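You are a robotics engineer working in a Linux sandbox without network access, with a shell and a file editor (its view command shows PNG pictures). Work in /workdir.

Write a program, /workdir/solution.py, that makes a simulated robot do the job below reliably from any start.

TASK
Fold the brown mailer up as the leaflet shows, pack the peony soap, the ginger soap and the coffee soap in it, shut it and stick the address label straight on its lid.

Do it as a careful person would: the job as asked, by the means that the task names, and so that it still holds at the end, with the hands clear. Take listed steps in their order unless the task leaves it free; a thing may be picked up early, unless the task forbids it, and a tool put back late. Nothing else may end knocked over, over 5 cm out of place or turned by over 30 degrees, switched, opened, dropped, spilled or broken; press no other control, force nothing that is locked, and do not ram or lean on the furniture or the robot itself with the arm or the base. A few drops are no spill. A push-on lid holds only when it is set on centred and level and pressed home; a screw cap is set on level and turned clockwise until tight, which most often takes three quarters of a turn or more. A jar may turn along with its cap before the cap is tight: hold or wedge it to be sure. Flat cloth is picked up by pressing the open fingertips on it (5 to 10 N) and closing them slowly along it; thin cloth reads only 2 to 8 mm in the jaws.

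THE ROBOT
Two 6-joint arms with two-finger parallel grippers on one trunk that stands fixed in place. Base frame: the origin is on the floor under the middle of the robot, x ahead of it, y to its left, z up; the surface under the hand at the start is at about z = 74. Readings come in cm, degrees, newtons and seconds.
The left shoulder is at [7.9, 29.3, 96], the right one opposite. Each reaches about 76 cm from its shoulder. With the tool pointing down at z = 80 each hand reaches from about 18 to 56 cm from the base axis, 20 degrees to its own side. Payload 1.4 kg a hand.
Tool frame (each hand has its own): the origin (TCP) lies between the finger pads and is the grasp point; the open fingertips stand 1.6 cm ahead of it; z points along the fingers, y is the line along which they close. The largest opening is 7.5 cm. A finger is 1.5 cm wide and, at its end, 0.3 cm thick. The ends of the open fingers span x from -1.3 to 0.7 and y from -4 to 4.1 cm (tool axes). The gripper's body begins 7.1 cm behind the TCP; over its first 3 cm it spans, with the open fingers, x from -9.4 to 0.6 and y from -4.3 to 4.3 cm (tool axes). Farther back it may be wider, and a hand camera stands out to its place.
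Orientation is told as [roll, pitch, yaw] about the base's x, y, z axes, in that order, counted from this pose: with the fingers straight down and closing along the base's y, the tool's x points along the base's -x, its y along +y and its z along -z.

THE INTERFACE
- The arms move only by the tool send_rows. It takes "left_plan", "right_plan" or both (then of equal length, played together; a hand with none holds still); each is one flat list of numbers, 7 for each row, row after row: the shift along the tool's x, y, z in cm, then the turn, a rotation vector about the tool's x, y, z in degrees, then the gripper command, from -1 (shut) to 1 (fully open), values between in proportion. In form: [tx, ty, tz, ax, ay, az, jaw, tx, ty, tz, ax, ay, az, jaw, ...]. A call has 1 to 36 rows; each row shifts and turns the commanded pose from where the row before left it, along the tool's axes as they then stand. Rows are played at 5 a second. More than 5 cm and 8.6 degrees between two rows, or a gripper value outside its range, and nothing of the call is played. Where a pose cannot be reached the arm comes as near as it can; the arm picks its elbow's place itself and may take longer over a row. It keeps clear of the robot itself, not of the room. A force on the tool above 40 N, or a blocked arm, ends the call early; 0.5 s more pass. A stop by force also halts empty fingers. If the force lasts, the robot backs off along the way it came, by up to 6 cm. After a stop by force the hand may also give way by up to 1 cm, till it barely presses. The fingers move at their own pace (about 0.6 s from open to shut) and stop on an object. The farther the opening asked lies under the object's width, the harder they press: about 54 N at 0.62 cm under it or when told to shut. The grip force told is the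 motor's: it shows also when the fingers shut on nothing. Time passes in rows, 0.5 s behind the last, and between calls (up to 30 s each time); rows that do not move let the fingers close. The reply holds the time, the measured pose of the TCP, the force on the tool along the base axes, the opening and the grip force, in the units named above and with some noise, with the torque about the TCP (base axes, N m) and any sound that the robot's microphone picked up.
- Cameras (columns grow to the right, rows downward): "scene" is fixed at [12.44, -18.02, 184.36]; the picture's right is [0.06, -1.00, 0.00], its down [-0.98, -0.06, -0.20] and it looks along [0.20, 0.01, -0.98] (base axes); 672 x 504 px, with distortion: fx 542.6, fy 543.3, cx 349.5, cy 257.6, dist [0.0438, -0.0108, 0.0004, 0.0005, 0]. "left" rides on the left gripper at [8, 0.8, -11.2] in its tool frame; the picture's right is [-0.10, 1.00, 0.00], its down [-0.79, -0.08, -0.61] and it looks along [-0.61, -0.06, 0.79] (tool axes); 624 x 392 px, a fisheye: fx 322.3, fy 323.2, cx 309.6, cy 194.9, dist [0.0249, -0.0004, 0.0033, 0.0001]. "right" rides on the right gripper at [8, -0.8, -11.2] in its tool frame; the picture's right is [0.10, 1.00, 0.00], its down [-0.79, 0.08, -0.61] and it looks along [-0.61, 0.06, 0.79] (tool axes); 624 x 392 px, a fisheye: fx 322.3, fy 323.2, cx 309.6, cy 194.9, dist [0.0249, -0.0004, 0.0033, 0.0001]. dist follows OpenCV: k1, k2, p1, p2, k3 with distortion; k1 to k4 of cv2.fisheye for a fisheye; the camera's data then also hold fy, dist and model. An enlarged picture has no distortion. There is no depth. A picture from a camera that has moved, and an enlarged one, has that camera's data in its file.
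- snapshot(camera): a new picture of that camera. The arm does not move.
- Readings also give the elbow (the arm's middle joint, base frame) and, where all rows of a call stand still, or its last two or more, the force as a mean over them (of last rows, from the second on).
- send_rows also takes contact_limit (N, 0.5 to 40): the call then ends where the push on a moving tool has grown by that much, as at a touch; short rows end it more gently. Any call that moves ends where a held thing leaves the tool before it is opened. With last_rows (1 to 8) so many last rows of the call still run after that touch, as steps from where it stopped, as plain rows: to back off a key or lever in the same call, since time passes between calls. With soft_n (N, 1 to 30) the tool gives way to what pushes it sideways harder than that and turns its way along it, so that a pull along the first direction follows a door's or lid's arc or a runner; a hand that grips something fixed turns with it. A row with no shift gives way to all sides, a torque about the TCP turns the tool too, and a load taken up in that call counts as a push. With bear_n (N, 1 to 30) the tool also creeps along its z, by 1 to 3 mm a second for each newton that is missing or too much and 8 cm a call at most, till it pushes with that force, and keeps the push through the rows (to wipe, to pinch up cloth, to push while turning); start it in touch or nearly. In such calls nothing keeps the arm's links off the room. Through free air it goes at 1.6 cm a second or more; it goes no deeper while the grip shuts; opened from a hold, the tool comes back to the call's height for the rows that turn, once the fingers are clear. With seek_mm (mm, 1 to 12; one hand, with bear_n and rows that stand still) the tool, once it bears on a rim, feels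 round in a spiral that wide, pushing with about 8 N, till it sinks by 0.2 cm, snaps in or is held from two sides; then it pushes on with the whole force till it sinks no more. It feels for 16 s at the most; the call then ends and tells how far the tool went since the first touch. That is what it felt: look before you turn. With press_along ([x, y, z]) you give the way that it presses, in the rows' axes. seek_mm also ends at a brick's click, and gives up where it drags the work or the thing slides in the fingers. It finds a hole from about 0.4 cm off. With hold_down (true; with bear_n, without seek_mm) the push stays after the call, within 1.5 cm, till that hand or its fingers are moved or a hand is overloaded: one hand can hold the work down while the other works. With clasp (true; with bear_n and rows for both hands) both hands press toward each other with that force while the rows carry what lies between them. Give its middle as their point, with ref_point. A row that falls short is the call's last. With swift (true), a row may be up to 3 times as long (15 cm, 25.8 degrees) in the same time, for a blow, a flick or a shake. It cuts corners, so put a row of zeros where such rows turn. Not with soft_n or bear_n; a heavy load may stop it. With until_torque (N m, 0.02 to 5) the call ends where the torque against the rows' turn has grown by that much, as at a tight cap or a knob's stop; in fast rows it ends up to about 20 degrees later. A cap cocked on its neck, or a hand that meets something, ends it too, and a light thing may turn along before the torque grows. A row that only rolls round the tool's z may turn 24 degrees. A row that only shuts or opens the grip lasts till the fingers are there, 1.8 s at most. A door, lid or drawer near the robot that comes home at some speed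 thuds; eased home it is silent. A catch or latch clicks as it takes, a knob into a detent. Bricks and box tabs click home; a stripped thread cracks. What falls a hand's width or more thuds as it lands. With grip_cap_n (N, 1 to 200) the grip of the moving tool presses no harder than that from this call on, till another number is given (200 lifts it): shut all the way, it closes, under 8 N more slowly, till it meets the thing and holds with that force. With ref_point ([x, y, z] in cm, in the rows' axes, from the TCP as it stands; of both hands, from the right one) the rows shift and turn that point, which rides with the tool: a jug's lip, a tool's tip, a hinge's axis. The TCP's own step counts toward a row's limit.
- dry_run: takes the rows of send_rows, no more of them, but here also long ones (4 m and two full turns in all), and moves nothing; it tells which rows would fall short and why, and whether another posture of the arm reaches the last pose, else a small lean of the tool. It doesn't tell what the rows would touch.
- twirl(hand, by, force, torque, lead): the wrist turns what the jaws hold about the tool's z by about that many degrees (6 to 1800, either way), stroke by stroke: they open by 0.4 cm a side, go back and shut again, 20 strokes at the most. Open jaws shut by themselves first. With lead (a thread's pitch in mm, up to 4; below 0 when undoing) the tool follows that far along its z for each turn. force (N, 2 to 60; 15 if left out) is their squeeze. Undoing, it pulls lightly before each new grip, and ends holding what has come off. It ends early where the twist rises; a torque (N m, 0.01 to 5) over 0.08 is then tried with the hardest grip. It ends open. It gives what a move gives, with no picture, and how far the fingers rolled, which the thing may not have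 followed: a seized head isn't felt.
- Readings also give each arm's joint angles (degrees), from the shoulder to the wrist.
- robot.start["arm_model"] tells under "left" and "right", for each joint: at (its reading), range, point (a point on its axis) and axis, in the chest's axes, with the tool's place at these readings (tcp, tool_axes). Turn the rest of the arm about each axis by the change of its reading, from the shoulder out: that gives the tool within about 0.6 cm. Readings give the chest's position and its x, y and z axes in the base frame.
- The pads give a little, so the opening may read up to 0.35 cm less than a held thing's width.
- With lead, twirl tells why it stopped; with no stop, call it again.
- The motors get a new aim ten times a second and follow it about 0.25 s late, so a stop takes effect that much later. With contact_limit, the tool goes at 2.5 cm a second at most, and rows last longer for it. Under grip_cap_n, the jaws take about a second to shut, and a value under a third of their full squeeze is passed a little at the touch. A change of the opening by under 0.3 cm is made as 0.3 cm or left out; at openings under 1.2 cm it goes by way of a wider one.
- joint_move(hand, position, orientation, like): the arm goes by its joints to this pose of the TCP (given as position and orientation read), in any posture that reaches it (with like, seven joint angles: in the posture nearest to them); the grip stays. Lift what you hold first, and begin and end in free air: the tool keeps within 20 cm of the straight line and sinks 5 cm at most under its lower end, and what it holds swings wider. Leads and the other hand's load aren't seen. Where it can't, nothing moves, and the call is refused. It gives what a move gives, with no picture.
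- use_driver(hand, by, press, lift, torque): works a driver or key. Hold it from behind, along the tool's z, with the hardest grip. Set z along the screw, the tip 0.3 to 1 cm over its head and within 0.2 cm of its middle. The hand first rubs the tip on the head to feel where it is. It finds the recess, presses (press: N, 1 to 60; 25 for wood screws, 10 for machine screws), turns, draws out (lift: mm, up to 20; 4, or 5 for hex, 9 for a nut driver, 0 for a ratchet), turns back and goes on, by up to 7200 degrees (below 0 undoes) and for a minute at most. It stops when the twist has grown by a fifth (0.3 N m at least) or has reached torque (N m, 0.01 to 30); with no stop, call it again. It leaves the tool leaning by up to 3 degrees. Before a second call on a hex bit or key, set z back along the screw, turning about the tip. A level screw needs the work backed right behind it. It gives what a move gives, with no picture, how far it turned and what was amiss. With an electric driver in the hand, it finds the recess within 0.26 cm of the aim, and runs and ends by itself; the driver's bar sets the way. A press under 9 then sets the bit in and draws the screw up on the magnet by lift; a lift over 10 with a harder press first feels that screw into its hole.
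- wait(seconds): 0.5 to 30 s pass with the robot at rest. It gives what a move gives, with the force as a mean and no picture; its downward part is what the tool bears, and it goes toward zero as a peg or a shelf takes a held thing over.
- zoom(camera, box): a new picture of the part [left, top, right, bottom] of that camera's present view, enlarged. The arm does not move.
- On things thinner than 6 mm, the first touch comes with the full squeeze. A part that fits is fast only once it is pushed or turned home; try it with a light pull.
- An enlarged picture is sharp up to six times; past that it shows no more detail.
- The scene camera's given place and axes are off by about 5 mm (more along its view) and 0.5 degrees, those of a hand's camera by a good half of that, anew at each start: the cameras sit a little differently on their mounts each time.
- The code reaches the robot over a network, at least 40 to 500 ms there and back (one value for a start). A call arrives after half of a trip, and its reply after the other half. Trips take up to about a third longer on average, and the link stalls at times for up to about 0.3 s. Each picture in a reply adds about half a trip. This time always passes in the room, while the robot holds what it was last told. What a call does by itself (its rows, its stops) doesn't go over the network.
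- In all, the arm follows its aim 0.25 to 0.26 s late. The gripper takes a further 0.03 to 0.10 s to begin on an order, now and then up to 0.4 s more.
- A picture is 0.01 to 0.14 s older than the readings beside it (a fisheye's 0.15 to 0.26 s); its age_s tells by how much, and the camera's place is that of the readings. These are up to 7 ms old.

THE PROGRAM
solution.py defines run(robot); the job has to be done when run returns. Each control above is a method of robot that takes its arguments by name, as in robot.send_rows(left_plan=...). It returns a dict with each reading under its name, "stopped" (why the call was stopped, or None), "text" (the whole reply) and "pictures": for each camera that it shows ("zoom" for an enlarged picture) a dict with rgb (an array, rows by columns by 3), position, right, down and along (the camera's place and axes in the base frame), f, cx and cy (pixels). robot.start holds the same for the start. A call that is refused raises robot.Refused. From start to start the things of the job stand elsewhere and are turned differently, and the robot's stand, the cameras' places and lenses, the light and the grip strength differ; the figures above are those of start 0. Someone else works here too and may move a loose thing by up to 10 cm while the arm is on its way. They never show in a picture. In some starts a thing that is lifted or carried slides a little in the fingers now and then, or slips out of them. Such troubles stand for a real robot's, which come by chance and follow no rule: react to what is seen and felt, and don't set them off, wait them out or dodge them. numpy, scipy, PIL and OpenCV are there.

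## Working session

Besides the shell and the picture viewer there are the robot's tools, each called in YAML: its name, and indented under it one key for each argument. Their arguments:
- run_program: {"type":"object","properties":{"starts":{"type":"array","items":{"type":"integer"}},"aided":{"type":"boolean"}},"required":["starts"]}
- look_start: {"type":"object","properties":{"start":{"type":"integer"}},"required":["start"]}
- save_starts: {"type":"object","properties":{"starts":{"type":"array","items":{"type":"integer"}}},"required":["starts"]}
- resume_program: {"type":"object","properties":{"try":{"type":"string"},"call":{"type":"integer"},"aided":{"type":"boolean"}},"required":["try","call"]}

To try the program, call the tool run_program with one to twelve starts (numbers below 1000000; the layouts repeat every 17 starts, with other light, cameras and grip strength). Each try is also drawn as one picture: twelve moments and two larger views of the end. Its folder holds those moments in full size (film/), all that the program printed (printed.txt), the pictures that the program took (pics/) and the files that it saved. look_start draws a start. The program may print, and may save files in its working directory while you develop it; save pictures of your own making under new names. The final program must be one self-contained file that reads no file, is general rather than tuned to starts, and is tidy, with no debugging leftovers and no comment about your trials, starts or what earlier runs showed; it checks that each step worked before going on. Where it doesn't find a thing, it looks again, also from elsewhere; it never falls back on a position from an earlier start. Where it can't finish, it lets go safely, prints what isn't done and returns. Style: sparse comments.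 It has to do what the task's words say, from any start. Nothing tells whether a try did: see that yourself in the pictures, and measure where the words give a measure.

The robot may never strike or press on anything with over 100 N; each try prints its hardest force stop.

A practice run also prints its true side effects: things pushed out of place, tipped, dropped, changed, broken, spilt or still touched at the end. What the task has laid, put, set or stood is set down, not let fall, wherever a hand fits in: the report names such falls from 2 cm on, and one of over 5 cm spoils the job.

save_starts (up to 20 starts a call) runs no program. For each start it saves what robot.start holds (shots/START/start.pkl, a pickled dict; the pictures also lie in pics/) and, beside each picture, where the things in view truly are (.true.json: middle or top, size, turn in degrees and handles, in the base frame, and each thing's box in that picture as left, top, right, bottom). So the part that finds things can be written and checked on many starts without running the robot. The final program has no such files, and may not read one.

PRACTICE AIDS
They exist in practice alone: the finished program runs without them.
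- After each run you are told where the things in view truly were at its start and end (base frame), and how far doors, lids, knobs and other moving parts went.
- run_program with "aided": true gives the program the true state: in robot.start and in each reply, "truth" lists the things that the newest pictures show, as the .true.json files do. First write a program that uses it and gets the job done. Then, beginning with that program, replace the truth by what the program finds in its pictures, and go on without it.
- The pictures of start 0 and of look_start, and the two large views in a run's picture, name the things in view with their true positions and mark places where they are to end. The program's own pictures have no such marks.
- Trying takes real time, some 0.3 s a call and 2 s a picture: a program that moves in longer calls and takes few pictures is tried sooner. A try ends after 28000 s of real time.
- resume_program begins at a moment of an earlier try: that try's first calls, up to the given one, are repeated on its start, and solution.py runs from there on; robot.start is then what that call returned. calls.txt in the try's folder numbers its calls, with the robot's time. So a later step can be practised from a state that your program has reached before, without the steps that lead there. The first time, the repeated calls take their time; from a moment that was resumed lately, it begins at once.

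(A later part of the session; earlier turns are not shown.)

```bash
cd /workdir && cat src/a_geom.py src/b_camera.py src/c_robot.py
```

```text
import re

import cv2
import numpy as np
from scipy import ndimage, optimize
from scipy.spatial.transform import Rotation

HANDS = ("left", "right")
SIDE = {"left": 1.0, "right": -1.0}
OTHER = {"left": "right", "right": "left"}
TOOL_DOWN = np.diag([-1.0, 1.0, -1.0])
EX, EY, EZ = np.eye(3)
TABLE = 74.0
OPEN = 7.5


class Failed(Exception):
    pass


def vec(*a):
    return np.array(a, float)


def norm(v):
    return np.linalg.norm(v, axis=-1)


def unit(v):
    v = np.asarray(v, float)
    return v / np.maximum(norm(v), 1e-12)[..., None]


def dot(a, b):
    return np.sum(a * b, axis=-1)


def sin(a):
    return np.sin(np.radians(a))


def cos(a):
    return np.cos(np.radians(a))


def atan2(y, x):
    return np.degrees(np.arctan2(y, x))


def wrap(a, period=360.0):
    return (a + period / 2) % period - period / 2


def from_rotvec(v):
    return cv2.Rodrigues(np.radians(np.asarray(v, float)))[0]


def rot(axis, angle):
    return from_rotvec(unit(axis) * angle)


def rotvec(R):
    return Rotation.from_matrix(R).as_rotvec(degrees=True)


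def pose(p=(0, 0, 0), R=None):
    T = np.eye(4)
    T[:3, 3] = p
    if R is not None:
        T[:3, :3] = R
    return T


def inv(T):
    return pose(-T[:3, :3].T @ T[:3, 3], T[:3, :3].T)


def apply(T, P):
    return np.asarray(P, float) @ T[:3, :3].T + T[:3, 3]


def turn_about(point, axis, angle):
    R = rot(axis, angle)
    return pose(point - R @ np.asarray(point, float), R)


def shifted(T, d):
    return pose(T[:3, 3] + d, T[:3, :3])


def nudged(T, twist):
    """T shifted and turned about its own origin, along the base axes."""
    return pose(T[:3, 3] + twist[:3], from_rotvec(twist[3:]) @ T[:3, :3])


def twist_between(A, B):
    return np.r_[B[:3, 3] - A[:3, 3], rotvec(B[:3, :3] @ A[:3, :3].T)]


def blend(A, B, s):
    return nudged(A, s * twist_between(A, B))


def gap(A, B):
    return norm(twist_between(A, B).reshape(2, 3))


def heading(T):
    return atan2(T[1, 0], T[0, 0])


def on_table(x, y, turn):
    return pose((x, y, TABLE), rot(EZ, turn))


class Camera:
    """A picture with its lens model; T is the camera's pose (right, down, along)."""

    def __init__(self, picture):
        self.rgb = picture["rgb"]
        u, _, v = np.linalg.svd(np.array([picture["right"], picture["down"], picture["along"]]).T)
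        self.T = pose(picture["position"], u @ v)
        self.f = vec(picture["f"], picture.get("fy", picture["f"]))
        self.c = vec(picture["cx"], picture["cy"])
        self.fisheye = picture.get("model") == "fisheye"
        self.dist = np.array(picture.get("dist", np.zeros(5)), float)
        self.size = vec(self.rgb.shape[1], self.rgb.shape[0])

    def pixels(self, P):
        """Pixels of points given in the camera's own frame."""
        k = self.dist
        if self.fisheye:
            r = np.maximum(np.hypot(P[..., 0], P[..., 1]), 1e-9)
            t = np.arctan2(r, P[..., 2])
            t2 = t * t
            xy = P[..., :2] * (t * (1 + t2 * (k[0] + t2 * (k[1] + t2 * (k[2] + t2 * k[3])))) / r)[..., None]
        else:
            xy = np.clip(P[..., :2] / np.maximum(P[..., 2:], 1e-3), -1.3, 1.3)
            x, y = xy[..., 0], xy[..., 1]
            r2 = x * x + y * y
            g = 1 + r2 * (k[0] + r2 * (k[1] + r2 * k[4]))
            xy = np.stack([x * g + 2 * k[2] * x * y + k[3] * (r2 + 2 * x * x),
                           y * g + k[2] * (r2 + 2 * y * y) + 2 * k[3] * x * y], -1)
        return xy * self.f + self.c

    def project(self, P):
        return self.pixels(apply(inv(self.T), P))

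    def inside(self, uv, border=2):
        return np.all((uv >= border) & (uv <= self.size - 1 - border), -1)

    def rays(self, uv):
        """Unit rays through pixels, in the camera's own frame."""
        K = np.array([[self.f[0], 0, self.c[0]], [0, self.f[1], self.c[1]], [0, 0, 1]])
        undistort = cv2.fisheye.undistortPoints if self.fisheye else cv2.undistortPoints
        xy = undistort(np.asarray(uv, float).reshape(-1, 1, 2), K, self.dist)[:, 0]
        d = np.column_stack([xy, np.ones(len(xy))])
        return d / np.linalg.norm(d, axis=1, keepdims=True)

    def on_plane(self, uv, z):
        d = self.rays(uv) @ self.T[:3, :3].T
        return self.T[:3, 3] + d * ((z - self.T[2, 3]) / d[:, 2:])

    def sample(self, P, image=None):
        """The picture resampled at a grid of points, and where that grid is in view."""
        uv = self.project(P).astype(np.float32)
        image = self.rgb if image is None else image
        return cv2.remap(image, uv[..., 0], uv[..., 1], cv2.INTER_LINEAR), self.inside(uv)


class Kinematics:
    """Closed-form inverse kinematics of one arm, from the robot's own arm model."""

    def __init__(self, model, chest):
        keep = [0, 1, 3, 4, 5, 6]
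        self.q0 = np.array(model["at"])[keep]
        self.range = np.array(model["range"])[keep]
        self.point = np.array(model["point"])[keep] + chest
        self.axis = unit(np.array(model["axis"])[keep])
        u, _, v = np.linalg.svd(np.array(model["tool_axes"]).T)
        self.tool0 = pose(np.array(model["tcp"]) + chest, u @ v)
        p, a = self.point, self.axis
        wrist = p[4] + a[4] * ((p[5] - p[4]) @ a[4])
        self.wrist_in_tool = apply(inv(self.tool0), wrist)
        self.radial0 = np.cross(a[1], EZ)
        flat = [vec((x - p[0]) @ self.radial0, x[2]) for x in (p[1], p[2], p[3], wrist)]
        self.shoulder = flat[0]
        links = np.diff(flat, axis=0)
        self.length = norm(links)
        self.slope0 = atan2(links[:, 1], links[:, 0])

    def frames(self, q):
        T, out = np.eye(4), []
        for p, a, d in zip(self.point, self.axis, q - self.q0):
            T = T @ turn_about(p, a, d)
            out.append(T)
        return np.array(out)

    def tool(self, q):
        return self.frames(q)[-1] @ self.tool0

    def joints(self, q):
        """A point on each joint's axis, the axes, and the tool's pose."""
        F = self.frames(q)
        R = F[:, :3, :3]
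        return dot(R, self.point[:, None]) + F[:, :3, 3], dot(R, self.axis[:, None]), F[-1] @ self.tool0

    def solve(self, T):
        w = apply(T, self.wrist_in_tool) - self.point[0] * (1, 1, 0)
        radial = unit(w * (1, 1, 0))
        slope3 = atan2(T[2, 2], T[:3, 2] @ radial)
        d = vec(w @ radial, w[2]) - self.length[2] * vec(cos(slope3), sin(slope3)) - self.shoulder
        a, b, c = self.length[0], self.length[1], norm(d)
        slack = a + b - c
        c = min(c, a + b - 1e-6)
        line = atan2(d[1], d[0])
        slope1 = line + np.degrees(np.arccos(np.clip((a * a + c * c - b * b) / (2 * a * c), -1, 1)))
        slope2 = line - np.degrees(np.arccos(np.clip((b * b + c * c - a * a) / (2 * b * c), -1, 1)))
        sink = wrap(self.slope0 - (slope1, slope2, slope3))
        swing = atan2(self.radial0[0] * radial[1] - self.radial0[1] * radial[0], self.radial0 @ radial)
        q = self.q0 + (swing * self.axis[0][2], sink[0], sink[1] - sink[0], wrap(sink[2] - sink[1]), 0, 0)
        for j, k in ((4, 2), (5, 0)):
            F = self.frames(q)[-1]
            n, have, want = F[:3, :3] @ self.axis[j], (F @ self.tool0)[:3, k], T[:3, k]
            q[j] += atan2(np.linalg.det([n, have, want]), have @ want - (have @ n) * (want @ n))
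        q[5] = wrap(q[5])
        return q, slack

    def margin(self, T):
        """Degrees to the nearest joint limit; below zero the pose is out of reach."""
        q, slack = self.solve(T)
        return min(np.min(q - self.range[:, 0]), np.min(self.range[:, 1] - q), 10 * (slack - 0.5))


def read_pose(reply, hand):
    R = Rotation.from_euler("xyz", reply[hand + "_orientation"], degrees=True).as_matrix()
    return pose(reply[hand + "_position"], R @ TOOL_DOWN)


def screw(axis, point, origin):
    """Twist about origin of a one-degree turn about each given line."""
    axis = np.atleast_2d(axis)
    return np.hstack([np.radians(np.cross(axis, origin - point)), axis]).T


def slide(direction):
    direction = np.atleast_2d(direction)
    return np.hstack([direction, 0 * direction]).T


class Step:
    """A pose of the hand, its opening, and the force and torque (N cm) that it is to exert at a point of it."""

    def __init__(self, T, opening=None, force=(0, 0, 0), point=(0.3, 0, 1.6), torque=(0, 0, 0)):
        self.T, self.opening = T, opening
        self.load = np.r_[force, np.cross(T[:3, :3] @ point, force) + torque].astype(float)

    def placed(self, frame, opening=None):
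        step = Step(frame @ self.T, opening if self.opening is None else self.opening)
        step.load = (self.load.reshape(2, 3) @ frame[:3, :3].T).ravel()
        return step

    def mirrored(self, side):
        M = np.diag([1.0, side, 1.0, 1.0])
        step = Step(M @ self.T @ M, self.opening)
        step.load = self.load * (1, side, 1, side, 1, side)
        return step

    def toward(self, other, s):
        step = Step(blend(self.T, other.T, s), self.opening + s * (other.opening - self.opening))
        step.load = self.load + s * (other.load - self.load)
        return step


def as_steps(path):
    return [g if isinstance(g, Step) else Step(g) for g in (path if isinstance(path, list) else [path])]


class Arm:
    """One arm: where it truly is, given its readings, and what to command to get it somewhere."""

    LAG = vec(0.32, 1.1, 0.87, 0.75, 0.6, 0.63)
    BIAS = vec(0, -0.13, -0.2, -0.1, 0, 0)
    STIFFNESS = vec(140, 140, 140, 17.5, 17.5, 17.5)
    PLAY = vec(0.22, 0.08, 0.06, 0.0, 0.08, 0.1)
    # Joint offsets, sag, link lengths, base shift, tool shift, passing error, camera mount.
    SPREAD = np.r_[1.3, 2.0, 2.5, 2.5, 2.0, 3.0, [0.7] * 3, [0.2] * 3, [0.5] * 3, [0.1] * 3,
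                   [0.07] * 3, [0.15] * 3, [0.17] * 3, [0.2] * 3]
    PASSING, MOUNT = slice(18, 24), slice(24, 30)

    def __init__(self, name, start):
        self.name = name
        self.kin = Kinematics(start["arm_model"][name], np.array(start["chest position"]))
        self.error = np.zeros(len(self.SPREAD))
        self.aim = self.read = read_pose(start, name)
        self.eye = inv(self.read) @ Camera(start["pictures"][name]).T
        self.q = self.want = self.kin.solve(self.read)[0]
        self.way = np.zeros(6)
        self.trim = np.zeros((2, 6))
        self.step = Step(self.read, OPEN)
        self.width = OPEN
        self.force = np.zeros(3)

    def model(self, q, way, with_slopes=False):
        e = self.error
        points, axes, T = self.kin.joints(q)
        load = np.cross(apply(T, (-3, 0, -10)) - points[1:4], -EZ) @ axes[1] / 30
        points, axes, T = self.kin.joints(q + e[:6] + np.r_[0, e[6:9] * load, 0, 0] - self.PLAY * way)
        shifts = slide(np.vstack([unit(np.diff(points[1:5], axis=0)), np.eye(3), T[:3, :3].T]))
        true = nudged(T, shifts @ e[9:18] + e[self.PASSING])
        if not with_slopes:
            return true
        turns = screw(axes, points, T[:3, 3])
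        return true, np.hstack([turns, turns[:, 1:4] * load, shifts, np.eye(6)])

    def camera_pose(self, q):
        """The hand camera's true pose, and how its twist depends on the arm's errors."""
        T, slopes = self.model(q, self.push(), True)
        C = T @ nudged(self.eye, self.error[self.MOUNT])
        carry = np.hstack([slide(np.eye(3)), screw(np.eye(3), T[:3, 3], C[:3, 3])])
        return C, np.hstack([carry @ slopes, np.kron(np.eye(2), T[:3, :3])])

    def push(self):
        return np.tanh((self.kin.solve(self.aim)[0] - self.q) / 0.3)

    @property
    def goal(self):
        return self.step.T

    @property
    def at(self):
        return self.model(self.q, self.push())

    def update(self, reply):
        self.read = read_pose(reply, self.name)
        self.q = self.kin.solve(self.read)[0]
        self.width = reply[self.name + "_width"]
        self.force = np.array(reply[self.name + "_wrist_force"])

    def reading_for(self, T, way):
        guess = T
        for _ in range(3):
            q = self.kin.solve(guess)[0]
            guess = guess @ inv(self.model(q, way)) @ T
        return guess

    def margin(self, T):
        return self.kin.margin(self.reading_for(T, 0.0))

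    def rows(self, steps):
        """Commanded poses for steps; each joint is led by what its friction and its load hold it back."""
        out, want, way = [], self.want, self.way
        for step in steps:
            q = self.kin.solve(self.reading_for(step.T, 0.0))[0]
            loaded = q + step.load @ self.jacobian(q) / self.STIFFNESS
            way = np.clip(way + (loaded - want) / 0.15, -1, 1)
            self.trim = self.trim * np.exp(-np.abs(loaded - want) / 6)
            want = loaded
            led = np.clip(loaded + self.lead(q, way), *(self.kin.range + (0.3, -0.3)).T)
            out.append((self.kin.tool(led), step, want, way))
        return out

    def jacobian(self, q):
        points, axes, T = self.kin.joints(q)
        return np.hstack([np.cross(axes, T[:3, 3] - points), axes]).T

    def exerted(self, point=(0.3, 0, 1.6)):
        """The force at a point of the hand that best explains how far the joints are held back."""
        J = self.jacobian(self.q)
        J = J[:3] + np.cross(J[3:].T, self.read[:3, :3] @ point).T
        behind = self.kin.solve(self.aim)[0] - self.q - self.BIAS - 0.7 * self.LAG * self.way
        return np.linalg.lstsq((J / self.STIFFNESS / self.LAG).T, behind / self.LAG, rcond=None)[0]

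    def lead(self, q, way):
        points, axes, T = self.kin.joints(q)
        lever = np.abs(np.cross(apply(T, (-3, 0, -10)) - points, EZ) @ axes[1])
        lag = self.LAG + self.PLAY + (0, 0.033 * (lever[1] - 35), 0, 0.02 * lever[3], 0, 0)
        return way * (lag + np.where(way > 0, *self.trim)) + self.BIAS

    def miss(self):
        tips = [apply(T, [(0, 4, 1.6), (0, -4, 1.6)]) for T in (self.goal, self.at)]
        return norm(tips[0] - tips[1]).max()

    def correct(self):
        """Adds to each joint's lead what it fell short by in free air, or turns a joint round that went well past."""
        short = self.kin.solve(self.reading_for(self.goal, 0.0))[0] - (self.q - self.PLAY * self.push())
        self.way = self.way.copy()
        for j, size in enumerate((0.2, 0.2, 0.25, 0.4, 0.4, 0.8)):
            if abs(self.way[j]) > 0.99 and self.way[j] * short[j] > 0:
                self.trim[int(short[j] < 0), j] += 0.8 * abs(short[j])
            elif abs(short[j]) > size:
                self.way[j] = np.sign(short[j])
                self.trim[int(short[j] < 0), j] = -0.15
        self.trim = np.clip(self.trim, -0.8, 0.8)

    def let_be(self):
        self.aim, self.want, self.way = self.read, self.q, np.zeros(6)
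        self.step = Step(self.at, self.step.opening)


class Arms:
    """Turns paths of true hand poses into rows and keeps track of what was commanded."""

    def __init__(self, robot):
        self.robot = robot
        self.reply = robot.start
        self.arm = {h: Arm(h, robot.start) for h in HANDS}
        self.sounds = ""

    def __getitem__(self, hand):
        return self.arm[hand]

    def note(self, reply):
        self.reply = reply
        self.sounds += " ".join(line for line in reply["text"].splitlines() if line.startswith("heard"))
        for arm in self.arm.values():
            arm.update(reply)

    def play(self, steps, **options):
        """Plays steps for one or both hands. Returns False where the call ended early."""
        rows = {h: self[h].rows(s) for h, s in steps.items()}
        fine, last = [], {h: self[h].aim for h in rows}
        for row in zip(*rows.values()):
            far = np.max([gap(last[h], r[0]) for h, r in zip(rows, row)], axis=0)
            n = int(max(1, np.ceil(far[0] / 4.9), np.ceil(far[1] / 8.5)))
            fine += [{h: (blend(last[h], r[0], (i + 1) / n), *r[1:]) for h, r in zip(rows, row)} for i in range(n)]
            last = {h: r[0] for h, r in zip(rows, row)}
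        for first in range(0, len(fine), 36):
            part, plans = fine[first:first + 36], {}
            for h in rows:
                aims = [self[h].aim] + [row[h][0] for row in part]
                plans[h + "_plan"] = []
                for before, after, row in zip(aims, aims[1:], part):
                    change = inv(before) @ after
                    jaw = np.clip(2 * row[h][1].opening / OPEN - 1, -1, 1)
                    plans[h + "_plan"] += [round(float(x), 4) for x in (*change[:3, 3], *rotvec(change[:3, :3]), jaw)]
            reply = self.robot.send_rows(**plans, **options)
            ended = re.search(r"(?:as far as the arm can:|stopped in) row (\d+)", reply["text"])
            for h, row in part[min(int(ended.group(1)), len(part)) - 1 if ended else -1].items():
                self[h].aim, self[h].step, self[h].want, self[h].way = row
            self.note(reply)
            if "now the measured one" in reply["text"]:
                idle = {h: self[h].step for h in HANDS if h not in rows}
                for arm in self.arm.values():
                    arm.let_be()
                if "left the tool" in reply["text"]:
                    left = fine[first + min(int(ended.group(1)), len(part)) - 1:]
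                    return self.play({h: [idle[h] if h in idle else row[h][1] for row in left] for h in HANDS}, **options)
                if idle:
                    self.play({h: [step] * 2 for h, step in idle.items()})
            if ended or reply["stopped"]:
                return False
        return True

    def move(self, paths, frame=np.eye(4), speed=20.0, spin=40.0, rest=0, **options):
        """Moves hands in step through lists of steps or plain poses, given in a frame."""
        paths = {h: as_steps(p) for h, p in paths.items()}
        last = {h: self[h].step for h in paths}
        steps = {h: [] for h in paths}
        for k in range(max(map(len, paths.values()))):
            goals = {h: p[min(k, len(p) - 1)].placed(frame, last[h].opening) for h, p in paths.items()}
            far = np.max([gap(last[h].T, goals[h].T) for h in paths], axis=0)
            n = int(max(1, np.ceil(5 * far[0] / speed - 0.05), np.ceil(5 * far[1] / spin - 0.05)))
            for h in paths:
                steps[h] += [last[h].toward(goals[h], (i + 1) / n) for i in range(n)]
            last = goals
        return self.play({h: s + s[-1:] * rest for h, s in steps.items()}, **options)

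    def settle(self, *hands, within=0.3):
        for _ in range(2):
            off = [h for h in hands if self[h].miss() > within]
            if not off:
                break
            for h in off:
                self[h].correct()
            self.play({h: [self[h].step] * 2 for h in off})

    def grip(self, openings, **options):
        steps = {h: self[h].step.placed(np.eye(4)) for h in openings}
        for h, opening in openings.items():
            steps[h].opening = opening
        self.play({h: [step] for h, step in steps.items()}, **options)

    def wait(self, seconds):
        self.note(self.robot.wait(seconds=seconds))
```

```bash
cd /workdir && cat src/d_mailer.py src/e_track.py src/f_find.py
```

```text
# The blank in its own frame (cm): origin under the middle of the base, x toward the lid, y to the left.
CARD = 0.28
HALF_X, HALF_Y, WALL = 5.9, 10.8, 6.75
LID_X, TUCK_X, TUCK_END = 12.65, 24.15, 30.3
TOP_Y, INNER_Y, INNER_END = 17.65, 18.35, 24.82
EAR_Y, EAR_END, WING_Y, WING_END = 10.5, 15.95, 9.73, 15.57


def blank_panels():
    """name: (parent, point on the crease, crease axis, outline)."""
    def both(half):
        return half + [(x, -y) for x, y in half[::-1]]

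    notch = [(-12.63 + 1.07 * sin(a), 1.07 * cos(a)) for a in (0, 25, 50, 77)]
    panels = {
        "base": (None, None, None, both([(-HALF_X, HALF_Y), (HALF_X, HALF_Y)])),
        "front": ("base", (-HALF_X, 0), EY, both([(-HALF_X, EAR_Y), (-12.63, EAR_Y)] + notch)),
        "back": ("base", (HALF_X, 0), -EY, both([(HALF_X, EAR_Y), (LID_X, EAR_Y)])),
        "lid": ("back", (LID_X, 0), -EY, both([(LID_X, WING_Y), (TUCK_X, WING_Y)])),
        "tuck": ("lid", (TUCK_X, 0), -EY,
                 both([(TUCK_X, 9.22), (28.1, 9.22), (28.95, 9.05), (29.65, 8.58), (30.13, 7.87), (TUCK_END, 7.0)])),
    }
    ear = [(6.17, EAR_Y), (6.17, 15.55), (6.57, EAR_END), (10.85, EAR_END), (12.22, 13.5), (12.42, EAR_Y)]
    wing = [(12.95, WING_Y), (13.1, 10.75), (13.55, 11.8), (14.2, 12.7), (15.1, 13.65), (16.3, 14.6),
            (17.8, WING_END), (21.4, WING_END), (23.45, WING_Y)]
    for hand, s in SIDE.items():
        def side(points):
            return [(x, s * y) for x, y in points]

        def strip(y0, x0, y1, x1):
            return side([(-x0, y0), (x0, y0), (x1, y1), (-x1, y1)])

        panels[hand + " outer"] = ("base", (0, s * HALF_Y), s * EX, strip(HALF_Y, 6.02, TOP_Y, 6.02))
        panels[hand + " top"] = (hand + " outer", (0, s * TOP_Y), s * EX, strip(TOP_Y, 5.62, INNER_Y, 5.6))
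        panels[hand + " inner"] = (hand + " top", (0, s * INNER_Y), s * EX, strip(INNER_Y, 5.6, INNER_END, 5.33))
        panels[hand + " front ear"] = ("front", (0, s * EAR_Y), s * EX, side([(-x, y) for x, y in ear]))
        panels[hand + " back ear"] = ("back", (0, s * EAR_Y), s * EX, side(ear))
        panels[hand + " wing"] = ("lid", (0, s * WING_Y), s * EX, side(wing))
    return panels


PANELS = blank_panels()
NAMES = list(PANELS)
CREASES = NAMES[1:]


def fold(angles):
    """For each panel, the map from flat coordinates to the folded mailer's."""
    frames = {"base": np.eye(4)}
    for name in CREASES:
        parent, point, axis, _ = PANELS[name]
        frames[name] = frames[parent] @ turn_about(vec(*point, CARD / 2), axis, angles.get(name, 0.0))
    return frames


def moved_by(name):
    return [] if name == "base" else [name] + moved_by(PANELS[name][0])


def sides_of(outline):
    """Start, end and outward normal of each side of a polygon."""
    a = np.array(outline, float)
    b = np.roll(a, -1, axis=0)
    t = unit(b - a) * np.sign(np.sum(a[:, 0] * b[:, 1] - a[:, 1] * b[:, 0]))
    return a, b, np.column_stack([t[:, 1], -t[:, 0]])


def panel_bounds():
    """Each panel's convex outline as rows of (normal, distance)."""
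    bounds = np.tile(vec(0, 0, 1), (len(NAMES), 12, 1))
    for k, name in enumerate(NAMES):
        a, _, n = sides_of(cv2.convexHull(np.float32(PANELS[name][3]))[:, 0])
        bounds[k, :len(a)] = np.column_stack([n, dot(a, n)])
    return bounds


BOUNDS = panel_bounds()


def depth_in(points):
    """How far flat points (..., panel, 2) lie inside their panels."""
    return np.min(BOUNDS[..., 2] - dot(points[..., None, :], BOUNDS[..., :2]), axis=-1)


def edge_samples(step=0.7):
    """Points along all panel outlines: panel, place, outward normal, and the panel across a crease or -1."""
    rows = []
    for k, name in enumerate(NAMES):
        for a, b, n in zip(*sides_of(PANELS[name][3])):
            count = max(1, int(norm(b - a) / step))
            for s in (np.arange(count) + 0.5) / count:
                p = a + s * (b - a)
                across = np.flatnonzero(depth_in(np.tile(p + 0.05 * n, (len(NAMES), 1))) > 0)
                rows.append((k, *p, 0, *n, 0, across[0] if len(across) else -1))
    rows = np.array(rows)
    return rows[:, 0].astype(int), rows[:, 1:4], rows[:, 4:7], rows[:, 7].astype(int)


EDGE_PANEL, EDGE_POINT, EDGE_NORMAL, EDGE_ACROSS = edge_samples()
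CARRIES = np.array([[c in moved_by(name) for c in CREASES] for name in NAMES], float)


def hits(frames, eye, points):
    """For each ray from eye through a point and each panel: where it meets it, in units of the point's range."""
    back = np.array([inv(F) for F in frames])
    origin = back[:, :3, :3] @ eye + back[:, :3, 3]
    ray = np.einsum("kij,nj->nki", back[:, :3, :3], points - eye)
    t = (CARD / 2 - origin[:, 2]) / np.where(np.abs(ray[..., 2]) < 1e-9, 1e-9, ray[..., 2])
    inside = depth_in(origin[:, :2] + t[..., None] * ray[..., :2]) > 0
    return np.where(inside & (t > 0), t, np.inf)


def box_corners(x, y, z):
    return np.array([(a, b, c) for a in x for b in y for c in z], float)


def hand_parts(hand, opening):
    """The hand as convex pieces in its tool frame."""
    finger = [(1.6, -0.4, 0.25), (0.0, -1.4, 0.45), (-1.7, -3.0, 0.7), (-5.5, -6.8, 2.3), (-7.1, -7.6, 2.3)]
    parts = []
    for s in (1, -1):
        rings = [box_corners((x, 0.65), (s * opening / 2, s * (opening / 2 + thick)), (z,)) for z, x, thick in finger]
        parts += [np.vstack(rings[:3]), np.vstack(rings[2:])]
    y = 0.8 * SIDE[hand]
    return parts + [box_corners((-9.4, 0.6), (-4.3, 4.3), (-7.1, -10.1)),
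                    box_corners((-7.6, -1.2), (-3.2, 3.2), (-10.1, -20.0)),
                    np.vstack([box_corners((-1.5,), (-1.2, 1.2), (-11, -14)), box_corners((9,), (y - 1, y + 1), (-13, -15))]),
                    box_corners((6.3, 11.5), (y - 2.2, y + 2.2), (-10.2, -15.5))]


class View:
    """A picture prepared for finding card edges; source is the camera that took it."""

    def __init__(self, source, picture, arms):
        self.source = source
        self.camera = Camera(picture)
        self.given = self.camera.T
        self.q = arms[source].kin.solve(self.given @ inv(arms[source].eye))[0] if source in HANDS else None
        smooth = cv2.GaussianBlur(self.camera.rgb.astype(np.float32), (0, 0), 0.8)
        self.warm = (smooth[..., 0] - smooth[..., 2]) / (smooth.sum(axis=2) + 60)
        self.light = np.log(smooth.sum(axis=2) + 40)
        self.hidden = None

    def mask_robot(self, arms, beyond):
        """Marks where the robot is in the picture, as far as it is nearer than beyond."""
        cam = self.camera
        mask = np.zeros(cam.rgb.shape[:2], np.uint8)
        for hand in HANDS:
            arm = arms[hand]
            T = arm.at if hand != self.source else cam.T @ inv(nudged(arm.eye, arm.error[Arm.MOUNT]))
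            parts = [apply(T, part) for part in hand_parts(hand, arm.width)]
            if hand == self.source:
                parts = parts[:5]
            else:
                joints = arm.kin.joints(arm.q)[0]
                cube = box_corners(*[(-3.3, 3.3)] * 3)
                parts += [np.vstack([a + cube, b + cube]) for a, b in zip(joints[1:4], joints[2:5])]
            for part in parts:
                local = apply(inv(cam.T), np.vstack([part, (part[:, None] + part).reshape(-1, 3) / 2]))
                if local[:, 2].min() > -2 and norm(local).min() < beyond:
                    cv2.fillConvexPoly(mask, cv2.convexHull(np.int32(cam.pixels(local))), 1)
        self.hidden = cv2.dilate(mask, np.ones((7, 7), np.uint8))

    def along(self, image, uv, normal, offsets):
        grid = np.float32(uv[:, None] + normal[:, None] * offsets[:, None])
        return cv2.remap(image, grid[..., 0], grid[..., 1], cv2.INTER_LINEAR, borderMode=cv2.BORDER_REPLICATE)


def find_fingertip(rgb, guess):
    """The pixel of a dark fingertip against a bright ground, or None."""
    u, v = np.int32(guess)
    patch = np.float32(rgb[v - 18:v + 26, u - 20:u + 20].max(axis=2))
    patch = cv2.resize(patch, None, fx=4, fy=4, interpolation=cv2.INTER_CUBIC)
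    dark, bright = np.percentile(patch[-24:], 15), np.median(patch[:64])
    if bright < 1.8 * dark + 20:
        return None
    labels = cv2.connectedComponents(np.uint8(patch < (dark + bright) / 2))[1]
    ys, xs = np.nonzero(labels == np.bincount(labels[-16:].ravel(), minlength=2)[1:].argmax() + 1)
    end = ys < ys.min() + 16
    if ys.min() == 0 or np.ptp(xs[end]) > 40:
        return None
    return vec(u - 20, v - 18) + (vec(xs[end].mean(), ys.min()) + 0.5) / 4 - 0.5


def visible_edges(camera, place, angles):
    """The mailer's edges that a camera sees: pixel, normal, slopes of the pixel's offset, and their kind."""
    folded = fold(angles)
    frames = np.array([place @ folded[name] for name in NAMES])
    eye = camera.T[:3, 3]
    R = frames[EDGE_PANEL, :3, :3]
    middle = dot(R, (EDGE_POINT + CARD / 2 * EZ)[:, None]) + frames[EDGE_PANEL, :3, 3]
    outward, up = dot(R, EDGE_NORMAL[:, None]), R[:, :, 2]
    facing = dot(unit(eye - middle), up)
    P = middle + up * np.sign(facing)[:, None] * CARD / 2
    uv = camera.project(P)
    keep = camera.inside(uv, 5) & (np.abs(facing) > 0.12) & ((P - eye) @ camera.T[:3, 2] > 2)
    index = np.flatnonzero(keep)
    t = hits(frames, eye, P[index] - 0.15 * outward[index])
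    t[np.arange(len(index)), EDGE_PANEL[index]] = np.inf
    index = index[t.min(axis=1) > 1]
    P, uv, outward, up = P[index], uv[index], outward[index], up[index]
    tangent = unit(camera.project(P + 0.05 * np.cross(up, outward)) - uv)
    normal = tangent[:, ::-1] * (1, -1)
    normal *= np.sign(dot(normal, camera.project(P + 0.05 * outward) - uv))[:, None]
    push = np.column_stack([dot(camera.project(P + 0.02 * e) - uv, normal) / 0.02 for e in np.eye(3)])
    aside = unit(push)
    against_card = np.isfinite(hits(frames, eye, P + 0.5 * aside).min(axis=1))

    def turning(point, axes):
        return np.radians(np.cross(P - point, push) @ axes.T)

    creases = np.zeros((len(P), len(CREASES)))
    for k, name in enumerate(CREASES):
        F = frames[k + 1]
        creases[:, k] = turning(apply(F, (*PANELS[name][1], CARD / 2)), F[:3, :3] @ PANELS[name][2])
    creases *= CARRIES[EDGE_PANEL[index]]
    slopes = np.hstack([push, turning(place[:3, 3], np.eye(3)), creases, -push, -turning(eye, np.eye(3))])
    across = EDGE_ACROSS[index]
    bend = dot(frames[across, :3, 2], up)
    useful = (across < 0) | (bend < 0.85)
    return uv[useful], normal[useful], slopes[useful], against_card[useful], index[useful]


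def edge_strength(view, uv, normal, against_card, reach):
    """How much each offset along the normal looks like the expected edge."""
    offsets = np.arange(-reach - 1.5, reach + 1.6, 0.5)
    warm, light = (view.along(image, uv, normal, offsets) for image in (view.warm, view.light))
    cooler, darker = warm[:, :-6] - warm[:, 6:], light[:, :-6] - light[:, 6:]
    strength = np.where(against_card[:, None], np.abs(darker) / 0.25, cooler / 0.16)
    strength *= np.clip(warm[:, :-6] / 0.08, 0, 1)
    return offsets[3:-3], strength * (view.along(view.hidden, uv, normal, offsets[3:-3]) == 0)


def support(view, place, angles):
    """How well a picture bears out the edges of a mailer in this place and shape."""
    uv, normal, _, against_card, _ = visible_edges(view.camera, place, angles)
    if not len(uv):
        return 0.0
    offsets, strength = edge_strength(view, uv, normal, against_card, 4)
    found = np.max(np.clip(strength, 0, 1) * np.exp(-0.5 * (offsets / 3.0) ** 2), axis=1)
    return np.sum((found - 0.3) * (view.along(view.hidden, uv, normal, np.zeros(1))[:, 0] == 0))


class Tracker:
    """Kalman filter over the mailer's place and creases and the errors of the arms and cameras."""

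    PLACE, ANGLES, OWN = slice(0, 6), slice(6, 22), 22
    BLOCK = {"left": slice(22, 52), "right": slice(52, 82), "scene": slice(82, 88)}

    def __init__(self, arms):
        self.arms = arms
        self.place = on_table(0, 0, 0)
        self.angles = dict.fromkeys(CREASES, 0.0)
        self.scene_error = np.zeros(6)
        self.cov = np.diag(np.r_[2, 2, 0.01, 0.01, 0.01, 4, [0.1] * 16, Arm.SPREAD, Arm.SPREAD, [0.5] * 3, [0.4] * 3] ** 2)
        self.seen_from = {h: arms[h].q for h in HANDS}
        for hand in HANDS:
            q = arms[hand].kin.solve(pose((38, 12 * SIDE[hand], 82), TOOL_DOWN))[0]
            slopes = np.zeros((3, len(self.cov)))
            slopes[:, self.BLOCK[hand]][:, :24] = arms[hand].model(q, 0.0, True)[1][:3]
            self.measure(slopes, np.zeros(3), 0.45)

    def measure(self, slopes, surprise, sigma):
        gain = self.cov @ slopes.T @ np.linalg.inv(slopes @ self.cov @ slopes.T + sigma ** 2 * np.eye(len(slopes)))
        self.shift(gain @ surprise)
        self.cov -= gain @ slopes @ self.cov

    def shift(self, d):
        self.place = nudged(self.place, d[self.PLACE])
        self.angles = {name: self.angles[name] + x for name, x in zip(CREASES, d[self.ANGLES])}
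        self.scene_error += d[self.BLOCK["scene"]]
        for hand in HANDS:
            self.arms[hand].error += d[self.BLOCK[hand]]

    def forget(self, k, sigma):
        self.cov[k, :] = self.cov[:, k] = 0
        self.cov[k, k] = sigma ** 2

    def expect(self, angles, sigma):
        for name, angle in angles.items():
            self.angles[name] = float(angle)
            self.forget(6 + CREASES.index(name), sigma)

    def may_have_moved(self, far, turn):
        self.cov[[0, 1, 5], [0, 1, 5]] += vec(far, far, turn) ** 2

    def age(self, hand):
        """The part of an arm's error that its model doesn't cover fades as the arm moves on."""
        arm, first = self.arms[hand], self.BLOCK[hand].start
        k = np.arange(first, first + 30)[Arm.PASSING]
        keep = 0.9 * np.exp(-norm(arm.q - self.seen_from[hand]) / 60)
        arm.error[Arm.PASSING] *= keep
        self.cov[k, :] *= keep
        self.cov[:, k] *= keep
        self.cov[k, k] += (1 - keep ** 2) * Arm.SPREAD[Arm.PASSING] ** 2
        self.seen_from[hand] = arm.q

    def fit_mount(self, hand, views):
        """Places the hand's camera by where the open fingertips appear in its pictures."""
        arm, cam = self.arms[hand], views[0].camera
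        columns = np.arange(len(self.cov))[self.BLOCK[hand]][Arm.MOUNT]
        for tip in (vec(0.6, 3.98, 1.6), vec(0.6, -3.98, 1.6)):
            def pixel(change):
                return cam.pixels(apply(inv(nudged(arm.eye, arm.error[Arm.MOUNT] + change)), tip))

            found = [find_fingertip(view.camera.rgb, pixel(0)) for view in views]
            found = [uv for uv in found if uv is not None and norm(uv - pixel(0)) < 17]
            if found:
                slopes = np.zeros((2, len(self.cov)))
                slopes[:, columns] = np.transpose([(pixel(0.01 * e) - pixel(0)) / 0.01 for e in np.eye(6)])
                self.measure(slopes, np.median(found, axis=0) - pixel(0), 0.8)

    def camera_pose(self, view):
        if view.source == "scene":
            return nudged(view.given, self.scene_error), np.eye(6)
        return self.arms[view.source].camera_pose(view.q)

    def fit(self, views, shapes=()):
        """Brings the estimate in line with the pictures, in that one of several shapes which they bear out best.

        Returns for each panel how many of its edge points were found and how many were expected.
        """
        for hand in {view.source for view in views} & set(HANDS):
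            self.age(hand)
        G = [np.eye(self.OWN, len(self.cov))]
        poses = []
        for view in views:
            T, slopes = self.camera_pose(view)
            G.append(np.zeros((6, len(self.cov))))
            G[-1][:, self.BLOCK[view.source]] = slopes
            poses.append(T)
            view.camera.T = T
            view.mask_robot(self.arms, norm(T[:3, 3] - self.place[:3, 3]) + 12)
        G = np.vstack(G)
        if shapes:
            self.expect(shapes[0], 3)
            doubtful = np.any([CARRIES[:, CREASES.index(name)] for name in shapes[0]], axis=0)
            y = self.align(views, poses, G @ self.cov @ G.T + 1e-4 * np.eye(len(G)), doubtful)[0]
            place = nudged(self.place, y[self.PLACE])
            angles = {name: self.angles[name] + x for name, x in zip(CREASES, y[self.ANGLES])}
            self.scores = [sum(support(view, place, {**angles, **shape}) for view in views) for shape in shapes]
            self.expect(shapes[np.argmax(self.scores)], 3)
        prior = G @ self.cov @ G.T + 1e-4 * np.eye(len(G))
        y, info, found = self.align(views, poses, prior)
        gain = self.cov @ G.T @ np.linalg.inv(prior)
        self.shift(gain @ y)
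        targets = [nudged(T, d) for T, d in zip(poses, y[self.OWN:].reshape(-1, 6))]
        left = [twist_between(self.camera_pose(view)[0], T) for view, T in zip(views, targets)]
        self.shift(gain @ np.concatenate([np.zeros(self.OWN), *left]))
        self.cov -= gain @ (prior - np.linalg.inv(info)) @ gain.T
        self.cov = (self.cov + self.cov.T) / 2
        for view in views:
            view.camera.T = self.camera_pose(view)[0]
        return found

    def align(self, views, poses, prior, ignored=np.zeros(len(NAMES), bool)):
        y, stiff = np.zeros(len(prior)), np.linalg.inv(prior)
        for trust in (1, 0.8, 0.6, 0.4, 0.25, 0.12, 0.05, 0, 0):
            place = nudged(self.place, y[self.PLACE])
            angles = {name: self.angles[name] + x for name, x in zip(CREASES, y[self.ANGLES])}
            rows = []
            for k, (view, T) in enumerate(zip(views, poses)):
                own = slice(self.OWN + 6 * k, self.OWN + 6 * k + 6)
                view.camera.T = nudged(T, y[own])
                uv, normal, slopes, against_card, index = visible_edges(view.camera, place, angles)
                if not len(uv):
                    continue
                J = np.zeros((len(uv), len(y)))
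                J[:, :self.OWN], J[:, own] = slopes[:, :self.OWN], slopes[:, self.OWN:]
                spread = np.minimum(trust * np.sqrt(dot(J @ prior, J)), 22) + 1.3
                offsets, strength = edge_strength(view, uv, normal, against_card, np.ceil(2.2 * spread.max()))
                peaks = strength * (strength >= ndimage.maximum_filter1d(strength, 3, axis=1))
                score = np.minimum(peaks, 1.2) * np.exp(-0.35 * (offsets / spread[:, None]) ** 2)
                best = np.argmax(score * (np.abs(offsets) < 2.2 * spread[:, None]), axis=1)
                n = np.arange(len(uv))
                a, b, c = (strength[n, np.clip(best + i, 0, len(offsets) - 1)] for i in (-1, 0, 1))
                d = offsets[best] + 0.25 * np.clip((c - a) / np.maximum(2 * b - a - c, 1e-6), -1, 1)
                weight = np.clip((peaks[n, best] - 0.2) / 0.6, 0, 1) * (np.abs(d) < 2.2 * spread)
                free = (view.along(view.hidden, uv, normal, np.zeros(1))[:, 0] == 0) & ~ignored[EDGE_PANEL[index]]
                rows.append((J[free], d[free], weight[free], spread[free], index[free]))
                view.last = uv[free], normal[free], d[free], weight[free]
            if not rows:
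                return 0 * y, stiff, {}
            J, d, weight, spread, index = (np.concatenate(part) for part in zip(*rows))
            step = np.zeros(len(y))
            for _ in range(6):
                w = weight / (1 + ((d - J @ step) / (0.6 * spread)) ** 2) / (spread + 0.5) ** 2
                info = stiff + J.T @ (J * w[:, None])
                step = np.linalg.solve(info, J.T @ (w * d) - stiff @ y)
            y += step
        good = (weight > 0.2) & (np.abs(d - J @ step) < 1.5)
        panel = EDGE_PANEL[index]
        return y, info, {name: (int(good[panel == k].sum()), int(np.sum(panel == k))) for k, name in enumerate(NAMES)}


LABEL, LABEL_Z = vec(6.0, 9.0), 7.6


def fit_label(view, T, spread):
    """Refines the label's pose by its outline, bright against dark. Returns the pose and the share of it that was found."""
    a, b, n = sides_of(box_corners((-1, 1), (-1, 1), (0,))[[0, 1, 3, 2], :2] * LABEL / 2)
    points = np.column_stack([np.concatenate([a + s * (b - a) for s in np.linspace(0.06, 0.94, 16)]), np.zeros(64)])
    along, outward = (np.column_stack([np.tile(v, (16, 1)), np.zeros(64)]) for v in (unit(b - a), n))
    y = np.zeros(6)

    def pixels(y, offset=0):
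        return view.camera.project(apply(nudged(T, y), points + offset))

    for reach in (22, 14, 8, 4, 3):
        uv = pixels(y)
        normal = unit(pixels(y, 0.05 * along) - uv)[:, ::-1] * (1, -1)
        normal *= np.sign(dot(normal, pixels(y, 0.05 * outward) - uv))[:, None]
        offsets = np.arange(-reach - 8, reach + 8.1, 0.5)
        light = np.exp(view.along(view.light, uv, normal, offsets))
        beyond = ndimage.maximum_filter1d(light, 12, axis=1)[:, 25:-7]
        step = (light[:, 13:-19] - np.maximum(light[:, 19:-13], beyond)) / np.percentile(light, 90)
        d = offsets[16:-16][np.argmax(step + 0.5 * (light[:, 13:-19] - light[:, 19:-13]) / np.percentile(light, 90), axis=1)]
        free = view.camera.inside(uv, 4) & (view.along(view.hidden, uv, normal, offsets[::8]).max(axis=1) == 0)
        seen = free & (step.max(axis=1) > 0.12)
        found = uv + d[:, None] * normal

        def misfit(y):
            return np.r_[dot(pixels(y) - found, normal)[seen], y / spread]

        fit = optimize.least_squares(misfit, y, loss="cauchy", f_scale=max(1.0, reach / 5))
        y = fit.x
    return nudged(T, y), np.sum(np.abs(fit.fun[:-6]) < 1.2) / len(points)
```

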